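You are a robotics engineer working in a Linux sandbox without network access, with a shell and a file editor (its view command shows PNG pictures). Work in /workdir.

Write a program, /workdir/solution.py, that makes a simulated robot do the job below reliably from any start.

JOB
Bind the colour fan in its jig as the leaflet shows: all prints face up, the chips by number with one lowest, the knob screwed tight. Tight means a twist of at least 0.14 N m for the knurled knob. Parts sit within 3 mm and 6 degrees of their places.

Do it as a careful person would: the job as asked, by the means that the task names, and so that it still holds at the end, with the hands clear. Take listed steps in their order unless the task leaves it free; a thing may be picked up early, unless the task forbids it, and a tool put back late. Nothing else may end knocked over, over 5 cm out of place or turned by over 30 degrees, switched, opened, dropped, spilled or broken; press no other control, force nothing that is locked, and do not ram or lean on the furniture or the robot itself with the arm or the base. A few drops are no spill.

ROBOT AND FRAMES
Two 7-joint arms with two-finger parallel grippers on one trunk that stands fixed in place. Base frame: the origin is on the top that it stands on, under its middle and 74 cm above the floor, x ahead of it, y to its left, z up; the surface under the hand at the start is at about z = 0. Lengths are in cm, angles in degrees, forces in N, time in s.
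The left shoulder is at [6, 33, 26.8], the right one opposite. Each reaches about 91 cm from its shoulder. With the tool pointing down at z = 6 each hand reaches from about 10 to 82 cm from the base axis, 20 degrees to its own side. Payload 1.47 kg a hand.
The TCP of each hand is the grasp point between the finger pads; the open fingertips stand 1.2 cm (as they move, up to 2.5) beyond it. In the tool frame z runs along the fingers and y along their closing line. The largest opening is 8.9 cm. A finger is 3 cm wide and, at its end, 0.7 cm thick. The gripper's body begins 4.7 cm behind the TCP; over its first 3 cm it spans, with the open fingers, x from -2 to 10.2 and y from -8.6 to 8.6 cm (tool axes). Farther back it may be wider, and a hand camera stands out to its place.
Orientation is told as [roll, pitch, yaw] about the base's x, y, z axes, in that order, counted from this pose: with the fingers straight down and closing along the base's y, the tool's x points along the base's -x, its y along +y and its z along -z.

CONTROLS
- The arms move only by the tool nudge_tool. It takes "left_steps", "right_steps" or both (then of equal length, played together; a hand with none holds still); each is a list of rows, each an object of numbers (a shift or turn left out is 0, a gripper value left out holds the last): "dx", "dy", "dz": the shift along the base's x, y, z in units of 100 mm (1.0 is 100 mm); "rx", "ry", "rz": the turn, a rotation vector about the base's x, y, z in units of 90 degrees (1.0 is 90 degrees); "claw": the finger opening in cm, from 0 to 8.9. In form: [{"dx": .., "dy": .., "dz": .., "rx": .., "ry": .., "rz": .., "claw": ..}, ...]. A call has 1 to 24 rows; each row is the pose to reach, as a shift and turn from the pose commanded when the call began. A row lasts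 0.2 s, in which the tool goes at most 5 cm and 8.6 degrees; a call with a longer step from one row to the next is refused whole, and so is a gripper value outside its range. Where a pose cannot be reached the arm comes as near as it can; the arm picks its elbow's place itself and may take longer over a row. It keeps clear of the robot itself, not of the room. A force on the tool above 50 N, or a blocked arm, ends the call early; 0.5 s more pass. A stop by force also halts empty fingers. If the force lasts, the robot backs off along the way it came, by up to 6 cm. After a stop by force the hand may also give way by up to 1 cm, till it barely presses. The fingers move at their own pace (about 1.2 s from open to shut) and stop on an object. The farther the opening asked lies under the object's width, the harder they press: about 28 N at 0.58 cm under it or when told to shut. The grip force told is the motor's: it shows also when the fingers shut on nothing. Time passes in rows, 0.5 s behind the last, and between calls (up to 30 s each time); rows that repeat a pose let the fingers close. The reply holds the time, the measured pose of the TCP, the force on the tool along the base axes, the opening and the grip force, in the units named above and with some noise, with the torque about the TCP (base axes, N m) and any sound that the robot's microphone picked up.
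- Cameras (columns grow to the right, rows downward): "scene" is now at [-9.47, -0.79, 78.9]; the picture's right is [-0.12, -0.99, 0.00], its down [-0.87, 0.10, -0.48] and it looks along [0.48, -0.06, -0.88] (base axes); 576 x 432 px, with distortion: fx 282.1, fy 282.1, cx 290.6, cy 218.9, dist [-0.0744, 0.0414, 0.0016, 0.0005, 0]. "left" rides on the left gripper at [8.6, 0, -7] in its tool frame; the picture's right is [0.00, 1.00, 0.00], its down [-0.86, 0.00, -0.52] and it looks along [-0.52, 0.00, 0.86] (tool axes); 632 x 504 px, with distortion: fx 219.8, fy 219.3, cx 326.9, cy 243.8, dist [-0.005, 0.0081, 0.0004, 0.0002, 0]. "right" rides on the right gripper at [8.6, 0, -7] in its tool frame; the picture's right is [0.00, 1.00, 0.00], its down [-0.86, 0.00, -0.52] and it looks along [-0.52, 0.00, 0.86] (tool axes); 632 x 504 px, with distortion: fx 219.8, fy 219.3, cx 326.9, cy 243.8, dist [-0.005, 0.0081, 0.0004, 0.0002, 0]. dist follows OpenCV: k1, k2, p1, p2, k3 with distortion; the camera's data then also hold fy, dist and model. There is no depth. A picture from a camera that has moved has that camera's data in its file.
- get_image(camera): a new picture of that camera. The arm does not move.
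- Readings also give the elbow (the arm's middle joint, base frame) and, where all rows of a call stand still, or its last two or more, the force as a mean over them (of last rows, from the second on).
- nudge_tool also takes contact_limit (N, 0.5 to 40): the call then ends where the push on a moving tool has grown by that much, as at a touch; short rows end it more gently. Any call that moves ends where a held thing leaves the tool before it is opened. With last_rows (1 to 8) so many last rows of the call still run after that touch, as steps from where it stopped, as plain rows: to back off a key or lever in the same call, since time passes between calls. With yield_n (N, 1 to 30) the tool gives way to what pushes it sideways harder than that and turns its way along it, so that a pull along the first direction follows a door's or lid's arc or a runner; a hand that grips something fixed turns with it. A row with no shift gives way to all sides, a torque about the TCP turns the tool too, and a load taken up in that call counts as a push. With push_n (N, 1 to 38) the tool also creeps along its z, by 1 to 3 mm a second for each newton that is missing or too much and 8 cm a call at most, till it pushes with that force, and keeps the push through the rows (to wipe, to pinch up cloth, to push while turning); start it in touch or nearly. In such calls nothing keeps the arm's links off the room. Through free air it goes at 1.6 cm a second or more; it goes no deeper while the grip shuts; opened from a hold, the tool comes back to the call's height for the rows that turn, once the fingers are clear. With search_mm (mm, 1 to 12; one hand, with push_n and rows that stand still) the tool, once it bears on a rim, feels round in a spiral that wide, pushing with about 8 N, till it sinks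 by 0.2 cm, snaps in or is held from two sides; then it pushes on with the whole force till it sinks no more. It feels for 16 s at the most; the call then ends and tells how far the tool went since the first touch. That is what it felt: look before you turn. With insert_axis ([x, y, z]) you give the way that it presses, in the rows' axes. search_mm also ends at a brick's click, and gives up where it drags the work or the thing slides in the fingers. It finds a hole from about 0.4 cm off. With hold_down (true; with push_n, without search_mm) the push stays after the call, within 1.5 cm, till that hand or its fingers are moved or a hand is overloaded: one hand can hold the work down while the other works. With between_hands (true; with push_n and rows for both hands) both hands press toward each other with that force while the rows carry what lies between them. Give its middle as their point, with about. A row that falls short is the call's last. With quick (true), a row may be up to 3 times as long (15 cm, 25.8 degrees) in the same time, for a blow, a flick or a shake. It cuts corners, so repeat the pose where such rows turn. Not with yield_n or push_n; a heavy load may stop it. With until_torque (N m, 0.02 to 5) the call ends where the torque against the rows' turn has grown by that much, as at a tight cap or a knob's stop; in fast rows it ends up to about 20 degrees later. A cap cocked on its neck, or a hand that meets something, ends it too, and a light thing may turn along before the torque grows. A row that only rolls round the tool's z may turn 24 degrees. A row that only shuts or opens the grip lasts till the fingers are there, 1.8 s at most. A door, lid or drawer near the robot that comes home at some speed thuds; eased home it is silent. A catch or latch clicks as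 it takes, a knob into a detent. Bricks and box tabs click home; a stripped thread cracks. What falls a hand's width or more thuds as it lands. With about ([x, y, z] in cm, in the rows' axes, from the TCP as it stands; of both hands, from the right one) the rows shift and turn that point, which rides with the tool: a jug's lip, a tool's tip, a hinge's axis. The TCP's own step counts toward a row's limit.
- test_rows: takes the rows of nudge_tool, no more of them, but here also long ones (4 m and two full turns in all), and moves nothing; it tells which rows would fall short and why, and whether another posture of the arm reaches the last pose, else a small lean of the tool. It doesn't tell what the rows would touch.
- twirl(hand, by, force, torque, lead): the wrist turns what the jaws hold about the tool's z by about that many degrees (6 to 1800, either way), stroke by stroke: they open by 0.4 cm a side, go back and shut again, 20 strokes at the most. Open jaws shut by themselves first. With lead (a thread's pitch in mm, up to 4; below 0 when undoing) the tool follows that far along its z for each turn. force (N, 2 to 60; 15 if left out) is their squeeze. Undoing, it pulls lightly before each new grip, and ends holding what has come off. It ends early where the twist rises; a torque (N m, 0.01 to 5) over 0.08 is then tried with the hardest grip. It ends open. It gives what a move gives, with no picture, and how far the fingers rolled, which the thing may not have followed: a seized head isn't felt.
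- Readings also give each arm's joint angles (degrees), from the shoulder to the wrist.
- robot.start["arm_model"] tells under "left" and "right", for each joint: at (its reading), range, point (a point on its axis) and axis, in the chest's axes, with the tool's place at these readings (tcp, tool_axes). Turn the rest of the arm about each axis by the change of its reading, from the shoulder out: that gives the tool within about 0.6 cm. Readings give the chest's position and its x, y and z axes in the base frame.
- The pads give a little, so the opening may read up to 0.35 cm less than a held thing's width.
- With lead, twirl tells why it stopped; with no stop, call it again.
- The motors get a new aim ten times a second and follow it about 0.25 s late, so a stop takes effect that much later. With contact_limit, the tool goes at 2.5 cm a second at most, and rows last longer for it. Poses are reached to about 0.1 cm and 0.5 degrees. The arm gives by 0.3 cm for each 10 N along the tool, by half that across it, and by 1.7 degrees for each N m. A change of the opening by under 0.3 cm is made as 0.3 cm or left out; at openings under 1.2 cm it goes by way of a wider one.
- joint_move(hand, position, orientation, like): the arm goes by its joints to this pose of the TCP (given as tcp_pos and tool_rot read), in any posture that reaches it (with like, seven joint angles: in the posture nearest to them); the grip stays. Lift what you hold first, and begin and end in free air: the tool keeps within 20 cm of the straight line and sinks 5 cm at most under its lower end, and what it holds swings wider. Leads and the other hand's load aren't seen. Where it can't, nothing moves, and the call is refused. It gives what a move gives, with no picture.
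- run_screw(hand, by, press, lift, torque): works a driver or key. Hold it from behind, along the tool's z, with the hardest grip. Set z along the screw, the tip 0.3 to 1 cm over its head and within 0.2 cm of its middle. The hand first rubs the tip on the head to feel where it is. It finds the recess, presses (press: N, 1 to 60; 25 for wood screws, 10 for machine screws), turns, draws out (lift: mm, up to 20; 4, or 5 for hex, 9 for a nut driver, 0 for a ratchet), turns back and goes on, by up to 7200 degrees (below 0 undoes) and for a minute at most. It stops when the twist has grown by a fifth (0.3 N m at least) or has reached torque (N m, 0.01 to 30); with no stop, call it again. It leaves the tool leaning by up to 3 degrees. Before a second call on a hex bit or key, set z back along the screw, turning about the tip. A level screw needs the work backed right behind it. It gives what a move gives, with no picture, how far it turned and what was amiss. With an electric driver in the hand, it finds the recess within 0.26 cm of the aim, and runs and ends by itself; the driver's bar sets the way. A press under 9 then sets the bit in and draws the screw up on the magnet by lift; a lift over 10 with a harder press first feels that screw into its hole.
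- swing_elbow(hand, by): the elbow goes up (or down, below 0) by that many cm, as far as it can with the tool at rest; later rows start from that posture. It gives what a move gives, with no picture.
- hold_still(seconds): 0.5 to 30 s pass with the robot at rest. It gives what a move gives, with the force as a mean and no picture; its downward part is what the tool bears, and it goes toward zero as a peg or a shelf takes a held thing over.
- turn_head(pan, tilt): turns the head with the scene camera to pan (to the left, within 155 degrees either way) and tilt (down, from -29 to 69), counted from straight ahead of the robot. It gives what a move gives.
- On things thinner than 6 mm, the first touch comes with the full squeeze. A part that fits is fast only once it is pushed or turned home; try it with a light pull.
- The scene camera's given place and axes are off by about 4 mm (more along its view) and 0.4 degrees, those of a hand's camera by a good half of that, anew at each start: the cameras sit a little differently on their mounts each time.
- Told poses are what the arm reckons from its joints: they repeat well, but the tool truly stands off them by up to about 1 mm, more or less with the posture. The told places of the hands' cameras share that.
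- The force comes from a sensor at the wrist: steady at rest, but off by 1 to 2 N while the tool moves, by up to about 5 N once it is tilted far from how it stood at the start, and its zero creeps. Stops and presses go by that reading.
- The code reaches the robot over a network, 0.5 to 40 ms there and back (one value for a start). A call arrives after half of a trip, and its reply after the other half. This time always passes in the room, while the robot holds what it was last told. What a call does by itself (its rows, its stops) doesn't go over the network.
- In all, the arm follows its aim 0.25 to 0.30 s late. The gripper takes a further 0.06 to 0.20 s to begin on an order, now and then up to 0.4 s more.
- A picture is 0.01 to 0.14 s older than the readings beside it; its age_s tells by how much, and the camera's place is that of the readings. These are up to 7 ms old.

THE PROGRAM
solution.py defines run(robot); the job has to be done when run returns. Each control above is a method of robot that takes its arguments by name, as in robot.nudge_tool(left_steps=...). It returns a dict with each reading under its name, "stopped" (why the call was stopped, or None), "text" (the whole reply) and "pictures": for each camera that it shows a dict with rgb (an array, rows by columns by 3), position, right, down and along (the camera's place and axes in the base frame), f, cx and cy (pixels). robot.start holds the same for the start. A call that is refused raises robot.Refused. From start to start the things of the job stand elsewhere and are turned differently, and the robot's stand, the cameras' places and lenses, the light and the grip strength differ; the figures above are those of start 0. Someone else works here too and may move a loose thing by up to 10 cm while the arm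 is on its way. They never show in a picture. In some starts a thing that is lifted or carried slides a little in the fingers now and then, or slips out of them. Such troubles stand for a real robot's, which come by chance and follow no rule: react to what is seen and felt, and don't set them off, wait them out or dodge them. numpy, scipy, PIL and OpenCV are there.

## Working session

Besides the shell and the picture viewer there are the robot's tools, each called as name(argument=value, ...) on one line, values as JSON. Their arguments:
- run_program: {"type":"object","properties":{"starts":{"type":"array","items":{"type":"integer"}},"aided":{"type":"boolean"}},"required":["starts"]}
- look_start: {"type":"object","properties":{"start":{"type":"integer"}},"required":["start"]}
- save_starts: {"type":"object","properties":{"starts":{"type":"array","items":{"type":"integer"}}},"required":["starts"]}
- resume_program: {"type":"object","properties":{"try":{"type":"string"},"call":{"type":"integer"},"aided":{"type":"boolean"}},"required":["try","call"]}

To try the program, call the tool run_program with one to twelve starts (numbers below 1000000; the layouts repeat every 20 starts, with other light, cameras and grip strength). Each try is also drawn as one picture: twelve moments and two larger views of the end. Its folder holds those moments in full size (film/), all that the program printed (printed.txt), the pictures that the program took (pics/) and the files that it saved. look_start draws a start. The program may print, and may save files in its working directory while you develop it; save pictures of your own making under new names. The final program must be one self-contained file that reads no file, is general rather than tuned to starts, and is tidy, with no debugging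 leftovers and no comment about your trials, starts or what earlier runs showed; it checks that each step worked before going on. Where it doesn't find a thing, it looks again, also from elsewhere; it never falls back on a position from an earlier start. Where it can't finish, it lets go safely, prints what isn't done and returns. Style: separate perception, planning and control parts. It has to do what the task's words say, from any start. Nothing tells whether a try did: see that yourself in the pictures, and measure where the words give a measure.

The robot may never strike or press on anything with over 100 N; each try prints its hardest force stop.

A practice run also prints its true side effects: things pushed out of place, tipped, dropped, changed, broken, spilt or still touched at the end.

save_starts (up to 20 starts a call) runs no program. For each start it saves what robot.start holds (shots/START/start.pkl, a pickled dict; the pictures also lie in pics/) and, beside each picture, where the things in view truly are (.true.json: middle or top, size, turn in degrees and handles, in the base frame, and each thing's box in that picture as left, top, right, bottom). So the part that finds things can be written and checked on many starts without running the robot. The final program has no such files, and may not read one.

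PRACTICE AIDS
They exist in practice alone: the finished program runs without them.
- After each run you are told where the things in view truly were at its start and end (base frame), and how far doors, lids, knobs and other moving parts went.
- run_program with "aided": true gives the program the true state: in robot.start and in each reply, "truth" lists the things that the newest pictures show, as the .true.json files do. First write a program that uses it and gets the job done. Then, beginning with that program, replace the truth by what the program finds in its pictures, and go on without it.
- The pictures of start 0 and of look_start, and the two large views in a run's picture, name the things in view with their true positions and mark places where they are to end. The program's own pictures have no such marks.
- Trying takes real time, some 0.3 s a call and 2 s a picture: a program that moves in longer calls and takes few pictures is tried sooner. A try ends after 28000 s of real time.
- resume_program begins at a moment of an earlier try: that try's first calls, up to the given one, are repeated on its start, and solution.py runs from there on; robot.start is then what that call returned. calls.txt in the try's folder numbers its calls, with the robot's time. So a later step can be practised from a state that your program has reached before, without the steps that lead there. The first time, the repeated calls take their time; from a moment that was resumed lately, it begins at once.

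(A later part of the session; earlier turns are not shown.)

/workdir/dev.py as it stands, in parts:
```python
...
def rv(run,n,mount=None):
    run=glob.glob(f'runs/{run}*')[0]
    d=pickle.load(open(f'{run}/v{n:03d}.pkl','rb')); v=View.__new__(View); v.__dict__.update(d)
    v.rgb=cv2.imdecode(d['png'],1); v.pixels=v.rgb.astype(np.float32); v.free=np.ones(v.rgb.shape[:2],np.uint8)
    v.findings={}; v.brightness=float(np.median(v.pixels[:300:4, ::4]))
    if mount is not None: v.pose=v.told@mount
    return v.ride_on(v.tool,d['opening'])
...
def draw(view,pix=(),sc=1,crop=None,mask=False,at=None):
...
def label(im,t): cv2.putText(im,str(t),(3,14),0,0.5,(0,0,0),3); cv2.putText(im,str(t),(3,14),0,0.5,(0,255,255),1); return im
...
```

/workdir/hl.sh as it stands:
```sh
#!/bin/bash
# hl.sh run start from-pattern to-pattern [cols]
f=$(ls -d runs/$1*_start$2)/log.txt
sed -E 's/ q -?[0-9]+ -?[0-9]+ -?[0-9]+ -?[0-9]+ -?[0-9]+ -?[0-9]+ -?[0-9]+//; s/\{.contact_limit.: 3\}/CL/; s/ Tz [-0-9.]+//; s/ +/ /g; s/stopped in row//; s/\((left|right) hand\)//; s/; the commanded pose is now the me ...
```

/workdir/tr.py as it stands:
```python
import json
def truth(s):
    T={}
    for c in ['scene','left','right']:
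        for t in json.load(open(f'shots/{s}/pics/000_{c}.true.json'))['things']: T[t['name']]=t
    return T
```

run_program(starts=[4,5,8,10,11,26])

```text
start 4: the program ran to its end; ended at 867 s after 505 calls; force stops 0; side effects: none; picture: runs/019_start4/film.png
truly, at the start (base frame, cm): binding post middle [37.4, -31.4, 3.9], turned 83.0 degrees; back cover middle [36.6, 27.5, 2.2], turned -90.0 degrees; red chip middle [29.5, -25.3, 2.1], turned -90.0 degrees; orange chip middle [22.4, 14.2, 2.1], turned -90.0 degrees; yellow chip middle [43.7, -25.3, 2.1], turned -90.0 degrees; green chip middle [36.7, 7.7, 2.1], turned -90.0 degrees; teal chip middle [22.4, 27.4, 2.1], turned -90.0 degrees; blue chip middle [29.5, -38.5, 2.1], turned -90.0 degrees; purple chip middle [36.6, 20.9, 2.1], turned -90.0 degrees; pink chip middle [29.5, -18.7, 2.1], turned -90.0 degrees; brown chip middle [22.5, 7.6, 2.1], turned -90.0 degrees; grey chip middle [43.7, -18.7, 2.1], turned -90.0 degrees; silver chip middle [22.4, 20.8, 2.1], turned -90.0 degrees; white chip middle [36.6, 14.3, 2.1], turned -90.0 degrees; title cover middle [29.5, -31.9, 2.2], turned -90.0 degrees; nylon washer middle [40.7, -32.1, 2.1], turned -90.0 degrees
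truly, at the end (base frame, cm): binding post middle [26.7, -6.0, 4.2], turned 85.0 degrees; back cover middle [30.7, -6.0, 2.1], turned -91.0 degrees; red chip middle [30.7, -5.9, 2.4], turned -90.0 degrees; orange chip middle [30.7, -6.0, 2.6], turned -90.0 degrees; yellow chip middle [30.7, -6.0, 2.9], turned -90.0 degrees; green chip middle [30.7, -6.1, 3.1], turned -90.0 degrees; teal chip middle [30.7, -6.1, 3.4], turned -90.0 degrees; blue chip middle [30.7, -6.0, 3.6], turned -90.0 degrees; purple chip middle [30.7, -6.0, 3.8], turned -90.0 degrees; pink chip middle [30.8, -6.0, 4.1], turned -90.0 degrees; brown chip middle [30.7, -6.0, 4.3], turned -90.0 degrees; grey chip middle [30.7, -5.9, 4.6], turned -90.0 degrees; silver chip middle [30.7, -6.0, 4.8], turned -90.0 degrees; white chip middle [30.7, -6.0, 5.1], turned -90.0 degrees; title cover middle [30.7, -6.0, 5.3], turned -90.0 degrees; nylon washer middle [26.7, -6.0, 5.7], turned -90.0 degrees
chip 1: it slipped out of the fingers
chip 6: it slipped out of the fingers
chip 12: the fingers did not get hold of it
knob: something is in the way of the fingers
knob: something is in the way of the fingers
The fan is bound and the knob is tight.
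cpu 60 calls 505 looks 116

start 5: the program ran to its end; ended at 790 s after 421 calls; force stops 0; side effects: none; picture: runs/019_start5/film.png
truly, at the start (base frame, cm): binding post middle [41.0, -33.4, 3.9], turned -90.0 degrees; back cover middle [37.8, 34.5, 2.2], turned -81.0 degrees; red chip middle [29.3, -20.2, 2.1], turned -90.0 degrees; orange chip middle [25.8, 19.2, 2.1], turned -81.0 degrees; yellow chip middle [43.5, -20.2, 2.1], turned -90.0 degrees; green chip middle [40.9, 14.9, 2.1], turned -81.0 degrees; teal chip middle [23.7, 32.3, 2.1], turned -81.0 degrees; blue chip middle [29.3, -33.4, 2.1], turned -90.0 degrees; purple chip middle [38.8, 28.0, 2.1], turned -81.0 degrees; pink chip middle [29.3, -13.6, 2.1], turned -90.0 degrees; brown chip middle [26.8, 12.7, 2.1], turned -81.0 degrees; grey chip middle [43.5, -13.6, 2.1], turned -90.0 degrees; silver chip middle [24.8, 25.8, 2.1], turned -81.0 degrees; white chip middle [39.8, 21.5, 2.1], turned -81.0 degrees; title cover middle [29.3, -26.8, 2.2], turned -90.0 degrees; nylon washer middle [40.5, -27.0, 2.1], turned -90.0 degrees
truly, at the end (base frame, cm): binding post middle [26.7, -1.0, 4.2], turned -92.0 degrees; back cover middle [30.7, -1.0, 2.1], turned -90.0 degrees; red chip middle [30.7, -1.1, 2.4], turned -90.0 degrees; orange chip middle [30.7, -1.0, 2.6], turned -90.0 degrees; yellow chip middle [30.7, -1.0, 2.9], turned -90.0 degrees; green chip middle [30.7, -1.0, 3.1], turned -90.0 degrees; teal chip middle [30.7, -1.0, 3.4], turned -90.0 degrees; blue chip middle [30.7, -1.0, 3.6], turned -90.0 degrees; purple chip middle [30.7, -1.0, 3.8], turned -90.0 degrees; pink chip middle [30.7, -1.0, 4.1], turned -90.0 degrees; brown chip middle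 [30.7, -1.0, 4.3], turned -91.0 degrees; grey chip middle [30.7, -1.0, 4.6], turned -90.0 degrees; silver chip middle [30.7, -1.1, 4.8], turned -90.0 degrees; white chip middle [30.7, -1.1, 5.1], turned -90.0 degrees; title cover middle [30.7, -1.0, 5.3], turned -90.0 degrees; nylon washer middle [26.7, -1.0, 5.7], turned -91.0 degrees
chip 2: the chip 2 is not where it was seen
The fan is bound and the knob is tight.
cpu 68 calls 421 looks 103

start 8: the program ran to its end; ended at 800 s after 433 calls; force stops 0; side effects: none; picture: runs/019_start8/film.png
truly, at the start (base frame, cm): binding post middle [34.9, -34.0, 3.9], turned -94.0 degrees; back cover middle [36.4, 32.3, 2.2], turned -83.0 degrees; red chip middle [24.1, -20.1, 2.1], turned -94.0 degrees; orange chip middle [23.8, 17.5, 2.1], turned -83.0 degrees; yellow chip middle [38.3, -21.0, 2.1], turned -94.0 degrees; green chip middle [38.7, 12.7, 2.1], turned -83.0 degrees; teal chip middle [22.2, 30.6, 2.1], turned -83.0 degrees; blue chip middle [23.3, -33.3, 2.1], turned -94.0 degrees; purple chip middle [37.1, 25.8, 2.1], turned -83.0 degrees; pink chip middle [24.5, -13.5, 2.1], turned -94.0 degrees; brown chip middle [24.6, 11.0, 2.1], turned -83.0 degrees; grey chip middle [38.7, -14.4, 2.1], turned -94.0 degrees; silver chip middle [23.0, 24.1, 2.1], turned -83.0 degrees; white chip middle [37.9, 19.2, 2.1], turned -83.0 degrees; title cover middle [23.7, -26.7, 2.2], turned -94.0 degrees; nylon washer middle [34.9, -27.6, 2.1], turned -94.0 degrees
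truly, at the end (base frame, cm): binding post middle [21.7, -1.0, 4.2], turned -93.0 degrees; back cover middle [25.7, -1.0, 2.1], turned -90.0 degrees; red chip middle [25.7, -1.0, 2.4], turned -90.0 degrees; orange chip middle [25.7, -1.0, 2.6], turned -90.0 degrees; yellow chip middle [25.7, -1.0, 2.9], turned -89.0 degrees; green chip middle [25.7, -1.0, 3.1], turned -90.0 degrees; teal chip middle [25.7, -0.9, 3.4], turned -90.0 degrees; blue chip middle [25.7, -0.9, 3.6], turned -90.0 degrees; purple chip middle [25.7, -0.9, 3.8], turned -90.0 degrees; pink chip middle [25.8, -0.9, 4.1], turned -90.0 degrees; brown chip middle [25.7, -1.0, 4.3], turned -90.0 degrees; grey chip middle [25.8, -1.0, 4.6], turned -90.0 degrees; silver chip middle [25.7, -1.0, 4.8], turned -90.0 degrees; white chip middle [25.7, -1.0, 5.1], turned -90.0 degrees; title cover middle [25.8, -1.0, 5.3], turned -90.0 degrees; nylon washer middle [21.7, -1.0, 5.7], turned -94.0 degrees
chip 2: the chip 2 is not where it was seen
chip 2: the chip 2 is not where it was seen
The fan is bound and the knob is tight.
cpu 82 calls 433 looks 109

start 10: the program ran to its end; ended at 789 s after 434 calls; force stops 0; side effects: none; picture: runs/019_start10/film.png
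truly, at the start (base frame, cm): binding post middle [31.0, -34.0, 3.9], turned 145.0 degrees; back cover middle [35.8, 34.0, 2.2], turned -93.0 degrees; red chip middle [21.7, -20.6, 2.1], turned -87.0 degrees; orange chip middle [20.8, 21.6, 2.1], turned -93.0 degrees; yellow chip middle [35.9, -19.9, 2.1], turned -87.0 degrees; green chip middle [34.6, 14.2, 2.1], turned -93.0 degrees; teal chip middle [21.6, 34.8, 2.1], turned -93.0 degrees; blue chip middle [22.4, -33.8, 2.1], turned -87.0 degrees; purple chip middle [35.4, 27.4, 2.1], turned -93.0 degrees; pink chip middle [21.4, -14.0, 2.1], turned -87.0 degrees; brown chip middle [20.4, 15.0, 2.1], turned -93.0 degrees; grey chip middle [35.5, -13.3, 2.1], turned -87.0 degrees; silver chip middle [21.2, 28.2, 2.1], turned -93.0 degrees; white chip middle [35.0, 20.8, 2.1], turned -93.0 degrees; title cover middle [22.1, -27.2, 2.2], turned -87.0 degrees; nylon washer middle [33.3, -26.8, 2.1], turned -87.0 degrees
truly, at the end (base frame, cm): binding post middle [21.7, -1.0, 4.2], turned 177.0 degrees; back cover middle [25.7, -0.9, 2.1], turned -90.0 degrees; red chip middle [25.7, -1.0, 2.4], turned -90.0 degrees; orange chip middle [25.7, -1.0, 2.6], turned -91.0 degrees; yellow chip middle [25.7, -1.0, 2.9], turned -90.0 degrees; green chip middle [25.7, -1.0, 3.1], turned -90.0 degrees; teal chip middle [25.8, -0.9, 3.4], turned -90.0 degrees; blue chip middle [25.7, -1.0, 3.6], turned -90.0 degrees; purple chip middle [25.7, -1.0, 3.8], turned -90.0 degrees; pink chip middle [25.7, -1.0, 4.1], turned -90.0 degrees; brown chip middle [25.7, -0.9, 4.3], turned -90.0 degrees; grey chip middle [25.7, -1.0, 4.6], turned -90.0 degrees; silver chip middle [25.7, -1.0, 4.8], turned -90.0 degrees; white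 chip middle [25.7, -1.0, 5.1], turned -90.0 degrees; title cover middle [25.7, -1.0, 5.3], turned -90.0 degrees; nylon washer middle [21.7, -1.0, 5.7], turned -85.0 degrees
The fan is bound and the knob is tight.
cpu 54 calls 434 looks 101

start 11: the program ran to its end; ended at 481 s after 319 calls; force stops 0; side effects: none; picture: runs/019_start11/film.png
truly, at the start (base frame, cm): binding post middle [41.1, -28.9, 3.9], turned -88.0 degrees; back cover middle [39.3, 36.9, 2.2], turned -88.0 degrees; red chip middle [28.9, -16.1, 2.1], turned -88.0 degrees; orange chip middle [25.6, 23.1, 2.1], turned -88.0 degrees; yellow chip middle [43.1, -15.7, 2.1], turned -88.0 degrees; green chip middle [40.1, 17.1, 2.1], turned -88.0 degrees; teal chip middle [25.1, 36.3, 2.1], turned -88.0 degrees; blue chip middle [29.4, -29.3, 2.1], turned -88.0 degrees; purple chip middle [39.5, 30.3, 2.1], turned -88.0 degrees; pink chip middle [28.7, -9.6, 2.1], turned -88.0 degrees; brown chip middle [25.9, 16.5, 2.1], turned -88.0 degrees; grey chip middle [42.9, -9.1, 2.1], turned -88.0 degrees; silver chip middle [25.4, 29.7, 2.1], turned -88.0 degrees; white chip middle [39.8, 23.7, 2.1], turned -88.0 degrees; title cover middle [29.2, -22.7, 2.2], turned -88.0 degrees; nylon washer middle [40.4, -22.6, 2.1], turned -88.0 degrees
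truly, at the end (base frame, cm): binding post middle [26.7, 4.0, 4.2], turned -90.0 degrees; back cover middle [30.7, 4.0, 2.1], turned -90.0 degrees; red chip middle [30.7, 4.0, 2.4], turned -90.0 degrees; orange chip middle [30.7, 4.0, 2.6], turned -90.0 degrees; yellow chip middle [30.7, 4.0, 2.9], turned -90.0 degrees; green chip middle [30.7, 4.1, 3.1], turned -90.0 degrees; teal chip middle [30.7, 4.0, 3.4], turned -90.0 degrees; blue chip middle [30.8, 4.0, 3.6], turned -90.0 degrees; purple chip middle [30.7, 4.0, 3.9], turned -90.0 degrees; pink chip middle [30.8, 4.0, 4.1], turned -90.0 degrees; brown chip middle [30.1, 7.1, 2.7], turned -84.0 degrees; grey chip middle [42.9, -9.1, 2.1], turned -88.0 degrees; silver chip middle [25.4, 29.7, 2.1], turned -88.0 degrees; white chip middle [39.8, 23.7, 2.1], turned -88.0 degrees; title cover middle [29.2, -22.7, 2.2], turned -88.0 degrees; nylon washer middle [40.4, -22.6, 2.1], turned -88.0 degrees
chip 9: it slipped out of the fingers
Stopped: the chip 9 is not to be found. Not done: chip 9, chip 10, chip 11, chip 12, title cover, washer, knob.
cpu 86 calls 319 looks 92

start 26: the program ran to its end; ended at 810 s after 455 calls; force stops 0; side effects: none; picture: runs/019_start26/film.png
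truly, at the start (base frame, cm): binding post middle [32.2, -30.6, 3.9], turned 23.0 degrees; back cover middle [36.4, 34.4, 2.2], turned -91.0 degrees; red chip middle [22.8, -21.1, 2.1], turned -83.0 degrees; orange chip middle [21.9, 21.6, 2.1], turned -91.0 degrees; yellow chip middle [36.9, -19.4, 2.1], turned -83.0 degrees; green chip middle [35.9, 14.6, 2.1], turned -91.0 degrees; teal chip middle [22.2, 34.8, 2.1], turned -91.0 degrees; blue chip middle [24.4, -34.2, 2.1], turned -83.0 degrees; purple chip middle [36.2, 27.8, 2.1], turned -91.0 degrees; pink chip middle [22.0, -14.6, 2.1], turned -83.0 degrees; brown chip middle [21.7, 15.0, 2.1], turned -91.0 degrees; grey chip middle [36.1, -12.9, 2.1], turned -83.0 degrees; silver chip middle [22.0, 28.2, 2.1], turned -91.0 degrees; white chip middle [36.1, 21.2, 2.1], turned -91.0 degrees; title cover middle [23.6, -27.7, 2.2], turned -83.0 degrees; nylon washer middle [34.8, -26.5, 2.1], turned -83.0 degrees
truly, at the end (base frame, cm): binding post middle [21.7, -1.0, 4.2], turned -2.0 degrees; back cover middle [25.7, -1.0, 2.1], turned -90.0 degrees; red chip middle [25.7, -1.0, 2.4], turned -90.0 degrees; orange chip middle [25.7, -1.0, 2.6], turned -90.0 degrees; yellow chip middle [25.7, -0.9, 2.9], turned -90.0 degrees; green chip middle [25.7, -1.0, 3.1], turned -90.0 degrees; teal chip middle [25.7, -1.0, 3.4], turned -90.0 degrees; blue chip middle [25.7, -1.0, 3.6], turned -90.0 degrees; purple chip middle [25.7, -1.0, 3.8], turned -91.0 degrees; pink chip middle [25.7, -1.0, 4.1], turned -90.0 degrees; brown chip middle [25.7, -1.0, 4.3], turned -90.0 degrees; grey chip middle [25.7, -1.0, 4.6], turned -90.0 degrees; silver chip middle [25.7, -1.0, 4.8], turned -90.0 degrees; white chip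 middle [25.7, -1.0, 5.1], turned -91.0 degrees; title cover middle [25.7, -1.0, 5.3], turned -91.0 degrees; nylon washer middle [21.7, -1.0, 5.7], turned -82.0 degrees
chip 8: it is not seen in the fingers
chip 8: the chip 8 is not where it was seen
The fan is bound and the knob is tight.
cpu 61 calls 455 looks 107
```

```bash
cd /workdir && python3 st.py 019; ./hl.sh 019 11 "===== chip 9" "" 200 | head -40
```

```text
019_start10 minq check:post=0.60 check:strip=0.72 gauge:washer=0.52 check:washer=0.69
019_start11 minq check:post=0.60
     post gauge (0.01 0.01 0.01 | 0.2 -3.3 -0.4) 0.95
     chip 9 #252 l nudge  t 359.1 31.08 4.06 10.0 | -0.1 -0.3 179.8 STOP stopped in row 8 (left hand): the held thing left the tool; the commanded pose is now the measured one
019_start26 minq confirm:post=0.70 check:post=0.66 confirm:strip=0.00 gauge:strip=0.15 check:washer=0.72
019_start4 minq confirm:post=0.74 check:post=0.66 check:strip=0.70 gauge:washer=0.73 check:washer=0.69
     chip 3 insert underside 5.57 short 2.52 (0.07 0.04 5.81 | -0.2 -0.1 0.4)
     chip 5 gauge (-0.05 -0.11 -0.09 | -0.1 -3.3 0.1) 0.96
     chip 6 #217 r nudge {'contact_limit': 3} t 305.1 31.15 -5.97 6.24 | -0.1 0.1 -179.9 STOP stopped in row 8 (right hand): the held thing left the tool; the commanded pose is now t
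     washer insert underside 6.0 short 0.33 (0.05 0.03 6.40 | -0.1 0.4 -0.2)
019_start5 minq check:post=0.70 confirm:strip=0.00 gauge:washer=0.68 check:washer=0.69 confirm:knob=0.70
019_start8 minq confirm:strip=0.00 check:strip=0.69 gauge:washer=0.70 check:washer=0.72
========= chip 9
locate chip 9 51 (28.71 33.49 2.11 | 0.0 0.0 -85.0) 0.0
locate chip 9 47 (36.26 -10.36 2.15 | 0.0 0.0 166.5) 0.25
 #232 r nudge t 325.7 31.14 4.06 14.04 | 0.4 0.9 179.9 F 0.0 -0.3 -0.3 gap 5.12 0.0 
 #233 r joint t 328.2 41.84 -25.76 16.01 | -0.1 0.1 180.0 F 0.3 0.1 -0.4 gap 5.12 0.0 
 #234 look right v055 
locate chip 9 55 (46.13 -10.95 0.13 | 0.0 0.0 94.3) 0.01
 #235 r joint t 332.9 32.85 -25.86 16.0 | -0.1 0.1 180.0 F 0.3 -0.2 -0.3 gap 5.12 0.0 
 #236 look right v056 
locate chip 9 56 (32.13 -18.68 0.47 | 0.0 0.0 -84.5) 0.06
 #237 r joint t 336.3 23.9 -25.92 15.98 | -0.1 0.3 180.0 F -0.1 -0.1 -0.4 gap 5.12 0.0 
 #238 look right v057 
locate chip 9 57 (27.62 -19.39 2.20 | 0.0 0.0 -127.8) 0.04
 #239 r joint t 340.5 41.92 -10.83 15.97 | 0.0 0.0 -180.0 F -0.3 -0.2 -0.9 gap 5.12 0.1 
 #240 look right v058 
locate chip 9 58 (46.02 -12.53 0.08 | 0.0 0.0 92.6) 0.0
 #241 r joint t 344.0 32.81 -10.84 16.0 | 0.0 0.1 -179.9 F 0.0 0.2 -0.7 gap 5.12 0.2 
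 #242 look right v059 
locate chip 9 59 (25.90 16.46 2.29 | 0.0 0.0 1.9) 0.75
 #243 r joint t 347.8 33.81 -26.96 16.02 | -0.1 0.0 180.0 F 0.4 0.2 -0.7 gap 5.12 0.1 
 #244 look right v060 
 #245 l joint t 349.4 26.4 16.51 14.02 | 0.0 0.0 -178.3 F 0.2 -0.1 -0.6 gap 5.12 0.0 
 #246 l nudge t 350.6 26.47 16.43 8.9 | 0.1 0.0 -177.8 F 0.0 0.2 -0.7 gap 5.12 0.0 
 #247 look left v061 
confirm chip 9 (25.90 16.46 2.29 | 0.0 0.0 1.9) -> (25.74 16.58 2.24 | 0.0 0.0 2.7) 0.9
 #248 l nudge t 351.7 26.17 16.65 5.97 | 0.1 0.0 -177.3 F 0.2 -0.1 -0.8 gap 5.12 0.1 
 #249 l nudge CL t 354.4 26.23 16.6 4.1 | -0.3 0.1 -177.3 F -0.1 -0.1 -0.5 gap 5.12 0.1 
 #250 l nudge t 355.4 26.25 16.58 4.4 | 0.2 0.0 -177.3 F 0.2 0.1 -0.8 gap 5.12 0.0 
 #251 l nudge t 357.3 26.26 16.57 4.4 | 0.2 0.0 -177.3 F 0.1 -0.1 -0.7 gap 3.6 16.4 
 #252 l nudge t 359.1 31.08 4.06 10.0 | -0.1 -0.3 179.8 F 0.3 -0.1 -0.8 gap 3.36 0.0 STOP  8 : the held thing left the tool 
MISHAP chip 9 it slipped out of the fingers
 #253 l nudge t 360.2 31.03 4.08 14.01 | 0.0 -0.3 179.8 F 0.1 0.1 -0.9 gap 3.08 0.2 
 #254 l joint t 362.3 33.81 35.17 16.01 | 0.0 0.1 -179.7 F 0.3 -0.3 -0.8 gap 3.08 0.0 
 #255 look left v062 
 #256 r joint t 364.8 30.57 3.99 17.06 | 0.0 0.0 -180.0 F 0.3 0.1 -0.5 gap 5.12 0.0 
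 #257 look right v063 
locate chip 9 63 (36.75 20.42 1.36 | 0.0 0.0 106.6) 0.07
 #258 r joint t 370.8 30.6 4.06 17.02 | 0.0 -0.1 -90.0 F 0.5 0.1 -0.4 gap 5.12 0.0 
 #259 look right v064 
locate chip 9 64 (30.28 6.96 0.33 | 0.0 0.0 1.9) 0.24
```

View /workdir/runs/019_start11/film.png

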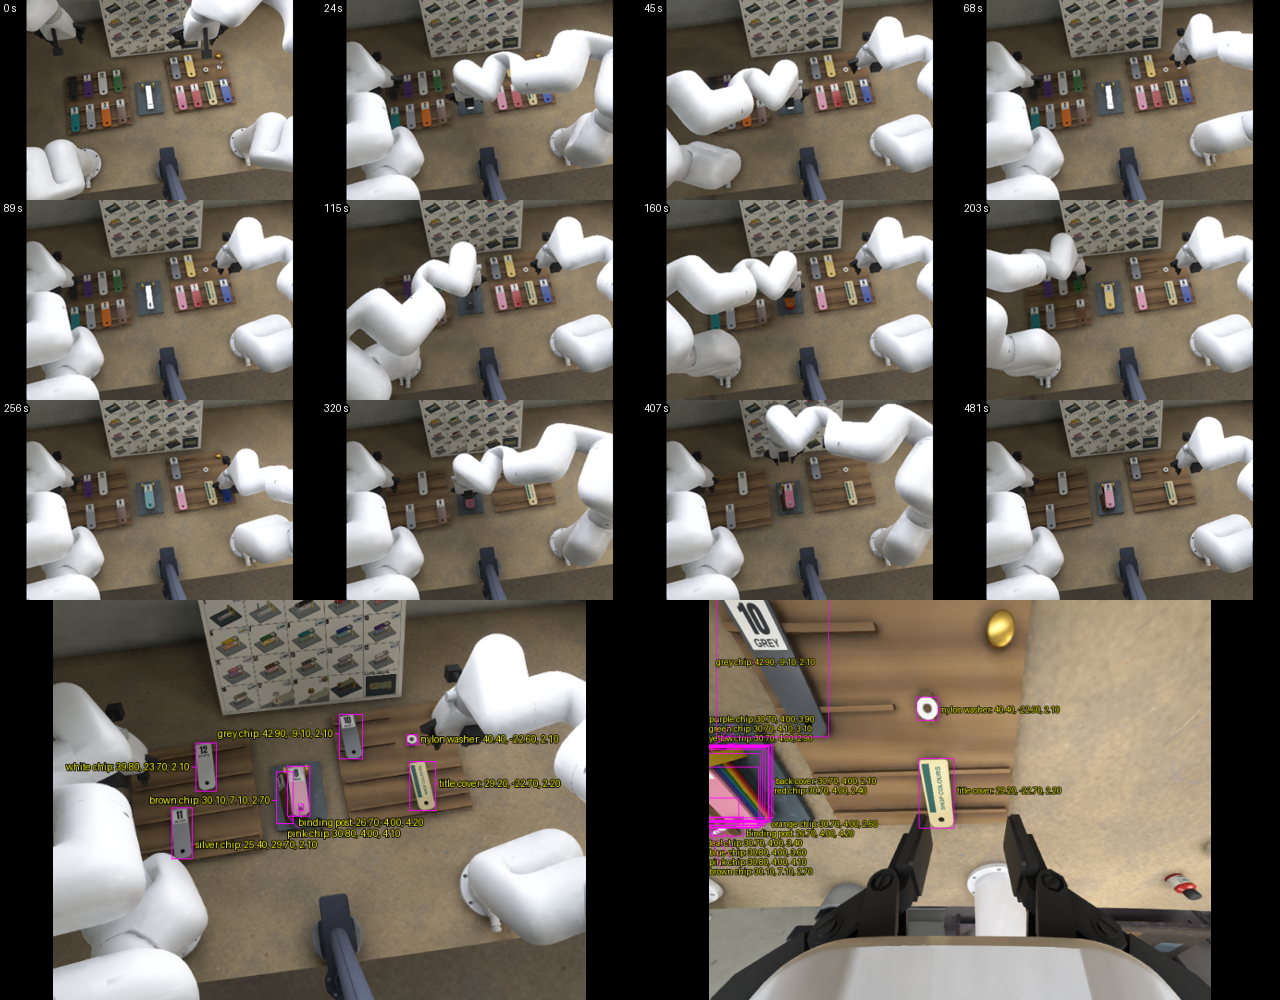

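```bash
cd /workdir && cat tools_montage.py && cat > /tmp/a.py <<'E'
from dev import *
ims=[label(draw(rv('019_start11',n)),n) for n in (62,63,64,65)]
cv2.imwrite('v/a.png',np.vstack([np.hstack(ims[:2]),np.hstack(ims[2:])]))
E
python3 /tmp/a.py 2>&1 || PYTHONPATH=. python3 /tmp/a.py; ./hl.sh 019 4 "===== chip 1" "===== chip 2" 200; ./hl.sh 019 4 "===== chip 6" "===== chip 7" 200
```

```text
import sys,cv2,numpy as np
def montage(imgs,cols,out,scale=1):
    imgs=[cv2.resize(i,None,fx=scale,fy=scale,interpolation=cv2.INTER_AREA if scale<1 else cv2.INTER_CUBIC) for i in imgs]
    h=max(i.shape[0] for i in imgs);w=max(i.shape[1] for i in imgs)
    rows=(len(imgs)+cols-1)//cols
    M=np.zeros((rows*h,cols*w,3),np.uint8)
    for k,i in enumerate(imgs):
        M[k//cols*h:k//cols*h+i.shape[0],k%cols*w:k%cols*w+i.shape[1]]=i
    cv2.imwrite(out,M)
========= chip 1
locate chip 1 13 (22.52 7.58 2.37 | 0.0 0.0 0.8) 0.0
locate chip 1 20 (29.51 -25.22 2.25 | 0.0 0.0 -0.1) 0.9
 #88 r nudge t 114.2 33.89 -37.16 16.0 | 0.1 -0.1 179.9 F 0.1 -0.1 0.0 gap 5.07 0.2 
 #89 l nudge t 115.2 31.05 -6.12 13.99 | -0.1 0.4 179.8 F 0.1 -0.3 0.0 gap 5.12 0.1 
 #90 l joint t 117.4 33.87 24.9 16.04 | 0.2 0.1 179.8 F -0.1 -0.4 0.1 gap 5.12 0.1 
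 #91 look left v024 
 #92 r joint t 118.7 29.97 -25.23 14.03 | 0.3 0.0 179.9 F 0.2 -0.1 -0.1 gap 5.07 0.0 
 #93 r nudge t 119.9 30.01 -25.2 8.82 | -0.3 0.0 179.9 F 0.3 -0.1 -0.5 gap 5.07 0.2 
 #94 look right v025 
confirm chip 1 (29.51 -25.22 2.25 | 0.0 0.0 -0.1) -> (29.51 -25.32 2.24 | 0.0 0.0 0.0) 1.0
 #95 r nudge t 120.9 29.99 -25.33 5.96 | 0.1 0.0 180.0 F 0.1 0.1 0.0 gap 5.07 0.1 
 #96 r nudge CL t 123.7 30.08 -25.31 4.18 | 0.1 0.0 180.0 F 0.0 0.1 0.1 gap 5.07 0.1 
 #97 r nudge t 124.7 30.05 -25.34 4.39 | 0.1 0.1 180.0 F 0.1 0.0 0.1 gap 5.07 0.1 
 #98 r nudge t 126.2 29.99 -25.29 4.36 | 0.1 0.1 180.0 F 0.0 0.1 0.4 gap 3.59 18.5 
 #99 r nudge t 128.8 31.13 -6.05 9.99 | -0.2 0.0 180.0 F 0.0 0.0 0.0 gap 3.59 18.1 
 #100 look right v026 
gauge (-0.02 -0.01 0.03 | 0.1 0.2 -0.0) 0.94
 #101 r nudge t 129.8 31.11 -6.05 9.65 | 0.0 0.5 180.0 F 0.2 -0.1 0.3 gap 3.59 18.7 
 #102 r nudge CL t 133.8 31.17 -5.97 8.04 | 0.0 0.5 180.0 F 0.2 0.1 -0.1 gap 3.59 18.1 
 #103 r nudge CL t 136.9 31.25 -5.92 5.05 | 0.1 0.4 180.0 F -0.8 -0.6 3.8 gap 2.89 0.1 STOP  12 : TOUCH 
MISHAP chip 1 it slipped out of the fingers
 #104 r nudge t 138.3 31.2 -6.01 13.89 | 0.0 0.5 179.9 F 0.0 0.1 0.0 gap 3.17 0.0 
 #105 r joint t 139.4 30.75 -5.96 16.96 | -0.2 0.1 179.9 F 0.1 0.2 0.1 gap 3.17 0.1 
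 #106 look right v027 
locate chip 1 27 (30.77 -5.98 2.59 | 0.0 0.0 -0.5) 0.91
 #107 r nudge t 143.0 30.74 -5.95 16.94 | -0.2 0.1 179.9 F 0.2 0.2 0.2 gap 5.04 0.0 
 #108 r joint t 143.9 30.05 -5.98 14.01 | -0.1 0.0 179.4 F 0.0 0.1 0.0 gap 5.04 0.1 
 #109 r nudge t 145.0 30.08 -5.99 9.22 | -0.2 0.0 179.4 F 0.0 0.1 0.1 gap 5.04 0.1 
 #110 look right v028 
confirm chip 1 (30.77 -5.98 2.59 | 0.0 0.0 -0.5) -> (30.76 -5.95 2.57 | 0.0 0.0 -0.4) 0.94
 #111 r nudge t 146.1 30.07 -5.95 6.21 | 0.4 -0.2 179.9 F 0.0 0.2 0.0 gap 5.04 0.0 
 #112 r nudge CL t 148.6 30.07 -5.92 4.58 | -0.1 0.0 179.4 F 0.0 0.2 0.1 gap 5.04 0.0 
 #113 r nudge t 149.6 30.08 -5.92 4.67 | -0.1 0.0 179.4 F 0.1 0.0 0.2 gap 5.07 0.1 
 #114 r nudge t 151.2 30.1 -5.89 4.76 | -0.1 0.3 179.5 F 0.6 -0.1 2.3 gap 3.59 17.7 
 #115 r nudge t 152.9 29.96 -6.07 10.0 | 0.0 0.3 -180.0 F 0.1 0.0 -0.1 gap 3.59 18.2 
 #116 look right v029 
gauge (0.00 -0.04 -0.01 | 0.0 0.3 -0.1) 0.95
 #117 r nudge t 154.0 30.01 -5.98 9.8 | 0.0 0.4 -180.0 F 0.1 0.1 -0.1 gap 3.59 18.3 
 #118 r nudge CL t 157.9 29.93 -6.01 8.07 | 0.0 0.3 -180.0 F 0.2 -0.1 0.1 gap 3.59 17.8 
 #119 r nudge CL t 160.9 29.97 -5.93 4.85 | 0.1 0.3 -180.0 F -0.1 0.3 -0.1 gap 3.59 18.2 
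insert underside 2.43 short -0.06 (-0.02 0.05 2.67 | -0.2 0.3 -0.1)
 #120 r nudge t 162.3 29.97 -5.93 4.85 | 0.0 0.3 -180.0 F 0.0 0.2 0.2 gap 5.12 0.0 
 #121 r nudge t 163.4 29.95 -6.0 10.53 | -0.1 0.5 -179.9 F 0.1 0.0 0.0 gap 5.12 0.0 
 #122 look right v030 
check (0.03 0.07 -0.01 | 0.0 0.8 -0.0) 0.91
========= chip 6
locate chip 6 36 (36.66 20.75 2.36 | 0.0 0.0 0.3) 0.0
locate chip 6 41 (29.53 -38.49 2.29 | 0.0 0.0 0.0) 0.99
 #203 l nudge t 283.7 31.81 -5.97 14.0 | 0.0 -15.1 -179.6 F 0.0 0.2 -0.1 gap 5.12 0.1 
 #204 l joint t 285.7 33.9 24.85 16.04 | 0.0 0.1 -179.8 F 0.2 0.0 -0.1 gap 5.12 0.0 
 #205 look left v048 
 #206 r joint t 286.7 29.99 -38.48 13.95 | -0.1 0.1 -179.8 F 0.1 0.0 0.1 gap 5.12 0.1 
 #207 r nudge t 287.9 30.02 -38.51 8.95 | -0.1 0.0 -179.8 F 0.1 -0.1 0.0 gap 5.12 0.1 
 #208 look right v049 
confirm chip 6 (29.53 -38.49 2.29 | 0.0 0.0 0.0) -> (29.52 -38.49 2.24 | 0.0 0.0 0.1) 1.0
 #209 r nudge t 288.9 30.05 -38.51 5.96 | 0.4 -0.2 179.7 F 0.2 0.2 0.0 gap 5.12 0.1 
 #210 r nudge CL t 291.6 30.04 -38.4 4.09 | -0.1 0.0 -179.8 F 0.0 0.1 0.2 gap 5.12 0.0 
 #211 r nudge t 292.6 29.99 -38.53 4.37 | -0.1 0.0 -179.8 F 0.0 0.1 0.0 gap 5.12 0.1 
 #212 r nudge t 294.7 30.0 -38.53 4.37 | -0.1 0.0 -179.8 F 0.2 0.1 0.1 gap 3.59 15.8 
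 #213 r nudge t 298.1 31.16 -6.01 10.04 | -0.2 0.1 -179.9 F 0.0 -0.1 -0.2 gap 3.59 16.4 
 #214 look right v050 
gauge (0.01 -0.00 0.02 | 0.1 0.3 0.1) 0.96
 #215 r nudge t 299.2 31.15 -6.08 9.69 | -0.1 0.1 -179.9 F 0.1 0.2 -0.2 gap 3.59 16.0 
 #216 r nudge CL t 303.1 31.09 -6.03 7.93 | -0.1 0.1 -179.9 F 0.1 0.0 -0.1 gap 3.59 16.2 
 #217 r nudge CL t 305.1 31.15 -5.97 6.24 | -0.1 0.1 -179.9 F -0.5 -0.2 2.7 gap 2.96 0.4 STOP  8 : the held thing left the tool 
MISHAP chip 6 it slipped out of the fingers
 #218 r nudge t 306.4 31.08 -5.93 13.95 | -0.1 0.1 -180.0 F 0.0 0.1 -0.1 gap 3.25 0.1 
 #219 r joint t 307.9 30.69 -5.94 17.05 | 0.0 -0.1 -180.0 F 0.3 0.5 0.0 gap 3.25 0.1 
 #220 look right v051 
locate chip 6 51 (30.68 -6.02 3.62 | 0.0 0.0 -0.3) 0.9
 #221 r nudge t 311.9 30.69 -5.92 16.97 | 0.0 0.0 -180.0 F 0.1 0.2 0.1 gap 5.04 0.1 
 #222 r joint t 312.8 29.97 -6.07 13.98 | 0.0 -0.1 -180.0 F 0.0 0.1 -0.3 gap 5.04 0.1 
 #223 r nudge t 314.0 29.97 -6.0 10.22 | 0.0 -0.1 179.5 F 0.4 0.1 0.0 gap 5.04 0.1 
 #224 look right v052 
confirm chip 6 (30.68 -6.02 3.62 | 0.0 0.0 -0.3) -> (30.66 -6.08 3.81 | 0.0 0.0 -0.3) 0.91
 #225 r nudge t 315.0 30.0 -6.04 7.54 | 0.0 0.3 179.5 F -0.2 0.1 0.0 gap 5.04 0.0 
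 #226 r nudge CL t 317.8 29.97 -6.09 5.73 | -0.1 -0.2 -180.0 F 0.1 0.0 -0.1 gap 5.04 0.1 
 #227 r nudge t 318.8 29.96 -6.1 5.9 | 0.1 0.3 179.5 F 0.0 0.0 -0.2 gap 5.04 0.1 
 #228 r nudge t 320.1 29.97 -6.09 5.9 | 0.0 0.3 179.5 F 0.0 0.1 -0.1 gap 3.59 18.6 
 #229 r nudge t 321.9 29.92 -6.0 9.96 | 0.0 0.3 -180.0 F 0.0 -0.1 -0.2 gap 3.59 18.4 
 #230 look right v053 
gauge (0.04 -0.02 -0.03 | 0.1 0.5 -0.0) 0.94
 #231 r nudge t 322.9 29.94 -5.97 9.62 | 0.2 0.8 180.0 F 0.1 -0.1 0.1 gap 3.59 17.8 
 #232 r nudge CL t 326.9 29.87 -6.0 8.08 | 0.2 0.8 -180.0 F 0.0 0.2 0.0 gap 3.59 18.2 
 #233 r nudge CL t 329.1 29.89 -5.99 6.05 | 0.2 0.8 -180.0 F -0.1 0.0 -0.1 gap 3.59 18.1 
insert underside 3.7 short -0.07 (-0.01 -0.01 3.94 | -0.1 -0.0 0.1)
 #234 r nudge t 330.4 29.9 -5.99 6.15 | 0.2 0.8 -180.0 F 0.1 0.1 0.2 gap 5.12 0.0 
 #235 r nudge t 331.6 29.89 -5.98 10.52 | 0.2 0.8 -180.0 F 0.2 0.0 -0.1 gap 5.12 0.0 
 #236 look right v054 
check (0.02 0.01 0.07 | 0.0 0.3 0.1) 0.93
```

View /workdir/v/a.png

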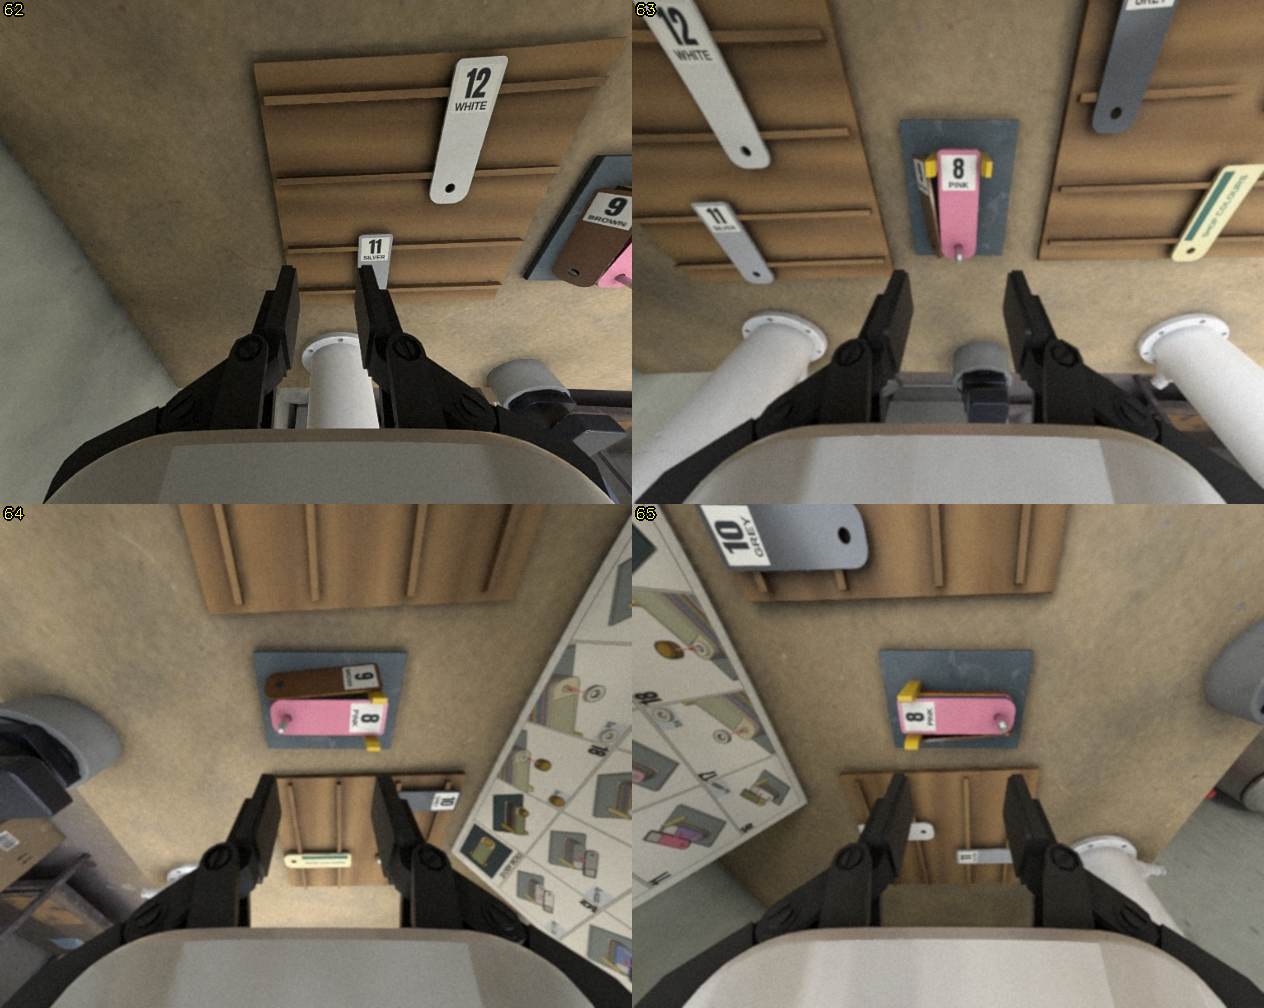

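```bash
cd /workdir && ./hl.sh 019 4 "===== chip 12" "insert" 170; ./hl.sh 019 4 "===== knob" "insert" 170 | grep -v joint
```

```text
========= chip 12
locate chip 12 75 (36.71 14.19 2.41 | 0.0 0.0 0.4) 1.0
 #351 l nudge t 498.1 31.78 -6.1 13.88 | 0.1 -11.8 -179.5 F 0.3 0.0 0.0 gap 5.12 0.0 
 #352 l joint t 499.7 37.26 14.23 14.0 | 0.3 0.2 -179.5 F 0.4 -0.1 0.0 gap 5.12 0.1 
 #353 l nudge t 500.9 37.15 14.12 9.01 | -0.5 -0.1 -179.7 F 0.0 0.0 0.2 gap 5.12 0.1 
 #354 look left v084 
confirm chip 12 (36.71 14.19 2.41 | 0.0 0.0 0.4) -> (36.67 14.11 2.41 | 0.0 0.0 0.3) 1.0
 #355 l nudge t 501.9 37.18 14.13 6.11 | 0.2 -0.1 -179.8 F 0.2 0.1 -0.1 gap 5.12 0.2 
 #356 l nudge CL t 504.5 37.21 14.12 4.33 | 0.3 -0.1 -179.7 F 0.1 0.0 0.1 gap 5.12 0.0 
 #357 l nudge t 505.4 37.21 14.11 4.53 | -0.2 0.1 -179.7 F 0.2 -0.1 0.0 gap 5.12 0.0 
 #358 l nudge t 507.0 37.21 14.09 4.74 | -0.2 0.2 -179.8 F -0.2 -0.4 3.8 gap 3.17 0.6 
 #359 l nudge t 508.4 37.1 14.14 4.53 | -0.2 0.2 -179.8 F 0.2 -0.1 0.0 gap 4.76 0.1 
MISHAP chip 12 the fingers did not get hold of it
 #360 l nudge t 509.8 37.09 14.1 14.01 | -0.2 0.3 -179.8 F 0.2 0.0 -0.2 gap 4.76 0.0 
 #361 l joint t 510.7 36.69 14.14 17.03 | -0.2 0.3 -179.8 F 0.2 0.0 -0.3 gap 4.76 0.1 
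 #362 look left v085 
locate chip 12 85 (36.70 14.62 2.45 | 0.0 0.0 0.7) 1.0
 #363 l nudge t 514.5 36.73 14.16 17.01 | 0.3 0.0 -179.8 F 0.3 0.0 0.0 gap 5.04 0.1 
 #364 l joint t 515.4 36.01 14.59 13.97 | 0.1 -0.4 -179.3 F 0.0 -0.1 -0.1 gap 5.04 0.0 
 #365 l nudge t 516.6 36.01 14.58 9.07 | -0.1 0.3 -179.3 F 0.2 -0.1 0.0 gap 5.04 0.1 
 #366 look left v086 
confirm chip 12 (36.70 14.62 2.45 | 0.0 0.0 0.7) -> (36.55 14.61 2.24 | 0.0 0.0 0.7) 0.83
 #367 l nudge t 517.6 35.84 14.62 6.01 | -0.1 0.3 -179.3 F 0.1 0.0 -0.1 gap 5.04 0.1 
 #368 l nudge CL t 520.4 35.86 14.65 4.12 | 0.1 -0.4 -179.3 F 0.2 0.0 0.0 gap 5.04 0.0 
 #369 l nudge t 521.4 35.82 14.57 4.37 | -0.2 0.3 -179.3 F 0.1 -0.1 0.3 gap 5.04 0.1 
 #370 l nudge t 522.9 35.82 14.56 4.37 | -0.2 0.3 -179.3 F 0.1 -0.1 0.3 gap 3.59 18.4 
 #371 l nudge t 525.9 29.91 -6.11 9.99 | 0.0 0.1 179.9 F 0.3 0.0 -0.1 gap 3.59 18.4 
 #372 look left v087 
gauge (0.10 -0.07 0.04 | -0.1 0.2 0.3) 1.0
 #373 l nudge t 526.9 29.83 -6.1 9.65 | -0.3 0.7 179.9 F 0.3 0.0 -0.1 gap 3.59 17.8 
 #374 l nudge CL t 530.9 29.85 -6.03 7.98 | -0.3 0.7 179.9 F 0.1 0.0 0.0 gap 3.59 18.2 
 #375 l nudge CL t 532.0 29.76 -6.11 7.52 | -0.3 0.7 179.9 F 0.1 -0.1 0.0 gap 3.59 18.4 
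========= knob
locate knob 89 (31.70 -5.32 1.84 | 38.2 7.3 0.8) 0.0
locate knob 80 (47.42 -30.69 2.71 | -6.5 -5.6 93.0) 0.74
 #430 r nudge t 604.8 26.67 -6.01 13.96 | -0.3 1.2 -179.9 F -0.1 0.1 -0.2 gap 3.72 0.1 
 #432 r nudge t 608.8 47.4 -30.7 10.19 | -0.1 -0.1 -115.1 F 0.0 0.1 0.2 gap 3.72 0.0 
 #433 look right v100 
 #434 r nudge t 610.0 47.39 -30.61 14.02 | -0.1 -0.1 -115.1 F -0.1 0.3 0.0 gap 3.72 0.1 
 #436 r nudge t 614.7 47.35 -30.68 10.16 | -0.1 -0.1 105.1 F -0.1 0.2 0.1 gap 3.72 0.1 
 #437 look right v101 
 #438 r nudge t 615.9 47.34 -30.69 14.08 | 0.1 0.3 105.1 F 0.0 0.4 -0.1 gap 3.72 0.1 
 #440 r nudge t 619.2 47.41 -30.73 10.22 | -0.3 0.1 174.8 F 0.0 0.3 0.2 gap 3.72 0.1 
 #441 look right v102 
confirm knob (47.42 -30.69 2.71 | -6.5 -5.6 93.0) -> (47.54 -30.50 1.88 | 0.0 0.0 0.0) 0.82
 #442 r nudge t 620.6 47.4 -30.73 10.23 | -0.3 0.2 175.3 F 0.0 0.2 0.0 gap 4.0 0.1 
 #443 r nudge t 621.8 47.4 -30.73 14.01 | -0.3 0.2 175.3 F -0.1 0.2 -0.2 gap 4.0 0.1 
 #445 r nudge t 623.8 47.55 -30.54 8.43 | -0.2 0.1 180.0 F -0.1 0.3 -0.1 gap 4.0 0.0 
 #446 look right v103 
confirm knob (47.54 -30.50 1.88 | 0.0 0.0 0.0) -> (47.49 -30.46 1.88 | -0.0 0.0 -0.0) 0.81
 #447 r nudge t 624.8 47.49 -30.42 5.59 | 0.3 -0.1 180.0 F -0.1 0.2 -0.1 gap 4.0 0.1 
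 #448 r nudge CL t 627.0 47.53 -30.46 4.44 | 0.3 -0.1 180.0 F -0.1 0.4 0.1 gap 4.0 0.0 STOP  8 : TOUCH 
MISHAP knob something is in the way of the fingers
 #449 r nudge t 628.4 47.47 -30.47 14.05 | 0.3 -0.1 180.0 F 0.1 0.2 -0.3 gap 4.0 0.1 
 #451 look right v104 
locate knob 104 (47.71 -30.50 2.43 | 1.1 5.5 0.0) 0.82
 #453 r nudge t 633.4 47.62 -30.55 9.9 | -0.3 0.2 -114.7 F -0.2 0.1 -0.2 gap 4.0 0.2 
 #454 look right v105 
 #455 r nudge t 634.6 47.67 -30.54 14.09 | -0.2 0.2 -114.7 F 0.0 0.3 -0.2 gap 4.0 0.2 
 #457 r nudge t 639.3 47.7 -30.46 9.89 | 0.1 0.2 105.0 F 0.0 0.3 -0.1 gap 4.0 0.1 
 #458 look right v106 
 #459 r nudge t 640.5 47.72 -30.47 14.0 | 0.0 0.2 105.0 F 0.0 0.1 -0.3 gap 4.0 0.1 
 #461 r nudge t 643.8 47.69 -30.54 9.9 | 0.0 -0.3 175.3 F -0.1 0.3 -0.2 gap 4.0 0.0 
 #462 look right v107 
confirm knob (47.71 -30.50 2.43 | 1.1 5.5 0.0) -> (47.53 -30.49 1.88 | 0.0 0.0 0.0) 0.8
 #463 r nudge t 645.2 47.72 -30.49 14.06 | 0.0 -0.2 175.3 F -0.2 0.2 -0.1 gap 4.0 0.0 
 #465 r nudge t 647.7 47.45 -30.41 8.35 | 0.0 -0.1 150.0 F 0.0 0.2 0.0 gap 4.0 0.1 
 #466 look right v108 
confirm knob (47.53 -30.49 1.88 | 0.0 0.0 -30.0) -> (47.51 -30.48 1.88 | 0.0 0.0 -30.0) 0.81
 #467 r nudge t 648.7 47.52 -30.48 5.59 | 0.0 0.1 150.0 F -0.1 0.4 -0.1 gap 4.0 0.0 
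 #468 r nudge CL t 650.9 47.57 -30.46 4.42 | 0.0 0.1 150.0 F -0.3 0.1 0.2 gap 4.0 0.0 STOP  8 : TOUCH 
MISHAP knob something is in the way of the fingers
 #469 r nudge t 652.3 47.52 -30.52 14.01 | 0.0 0.1 150.0 F -0.1 0.3 -0.1 gap 4.0 0.0 
 #471 look right v109 
locate knob 109 (47.69 -30.47 2.35 | -0.4 -0.1 0.0) 0.84
 #473 r nudge t 657.3 47.66 -30.44 9.88 | -0.1 0.0 -115.0 F 0.0 0.1 0.0 gap 4.0 0.0 
 #474 look right v110 
 #475 r nudge t 658.5 47.73 -30.45 14.01 | 0.0 0.0 -115.0 F -0.1 0.2 0.1 gap 4.0 0.1 
 #477 r nudge t 663.2 47.67 -30.44 9.88 | 0.2 -0.1 104.7 F -0.1 0.1 0.0 gap 4.0 0.1 
 #478 look right v111 
 #479 r nudge t 664.4 47.67 -30.46 14.06 | 0.1 -0.1 104.7 F -0.1 0.2 -0.2 gap 4.0 0.1 
 #481 r nudge t 667.7 47.72 -30.54 9.84 | -0.3 0.1 174.8 F -0.1 0.2 -0.2 gap 4.0 0.1 
 #482 look right v112 
confirm knob (47.69 -30.47 2.35 | -0.4 -0.1 0.0) -> (47.54 -30.51 1.88 | 0.0 0.0 0.0) 0.8
 #483 r nudge t 669.4 47.67 -30.48 14.0 | -0.3 0.2 174.8 F -0.3 0.1 0.0 gap 4.0 0.0 
 #485 r nudge t 672.5 47.5 -30.63 8.52 | -0.3 -0.2 120.1 F -0.2 0.1 0.1 gap 4.0 0.1 
 #486 look right v113 
confirm knob (47.54 -30.51 1.88 | 0.0 0.0 -60.0) -> (47.53 -30.46 1.88 | -0.0 0.0 -60.0) 0.78
 #487 r nudge t 673.5 47.56 -30.4 5.53 | 0.0 0.2 120.1 F -0.1 0.3 0.0 gap 4.0 0.1 
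 #488 r nudge CL t 676.0 47.55 -30.43 3.84 | 0.0 0.2 120.1 F -0.3 0.2 0.1 gap 4.0 0.0 
 #489 r nudge t 677.0 47.53 -30.41 3.93 | 0.0 0.2 119.6 F -0.1 0.2 0.1 gap 4.0 0.1 
 #490 r nudge t 679.1 47.5 -30.52 3.91 | 0.3 -0.2 119.6 F -0.1 0.1 0.1 gap 2.37 16.0 
 #491 r nudge t 682.5 26.7 -5.95 10.34 | 0.0 -0.4 179.9 F -0.1 0.0 -0.3 gap 2.37 16.3 
 #492 look right v114 
gauge (0.00 -0.01 -0.00 | -0.0 -0.0 0.0) 0.92
 #493 r nudge t 683.5 26.68 -6.06 10.09 | 0.2 0.0 179.3 F 0.0 0.2 -0.3 gap 2.37 15.9 
 #494 r nudge CL t 685.8 26.66 -5.93 9.38 | 0.2 0.0 179.3 F -0.2 0.1 0.0 gap 2.37 16.3 STOP  9 : TOUCH 
```

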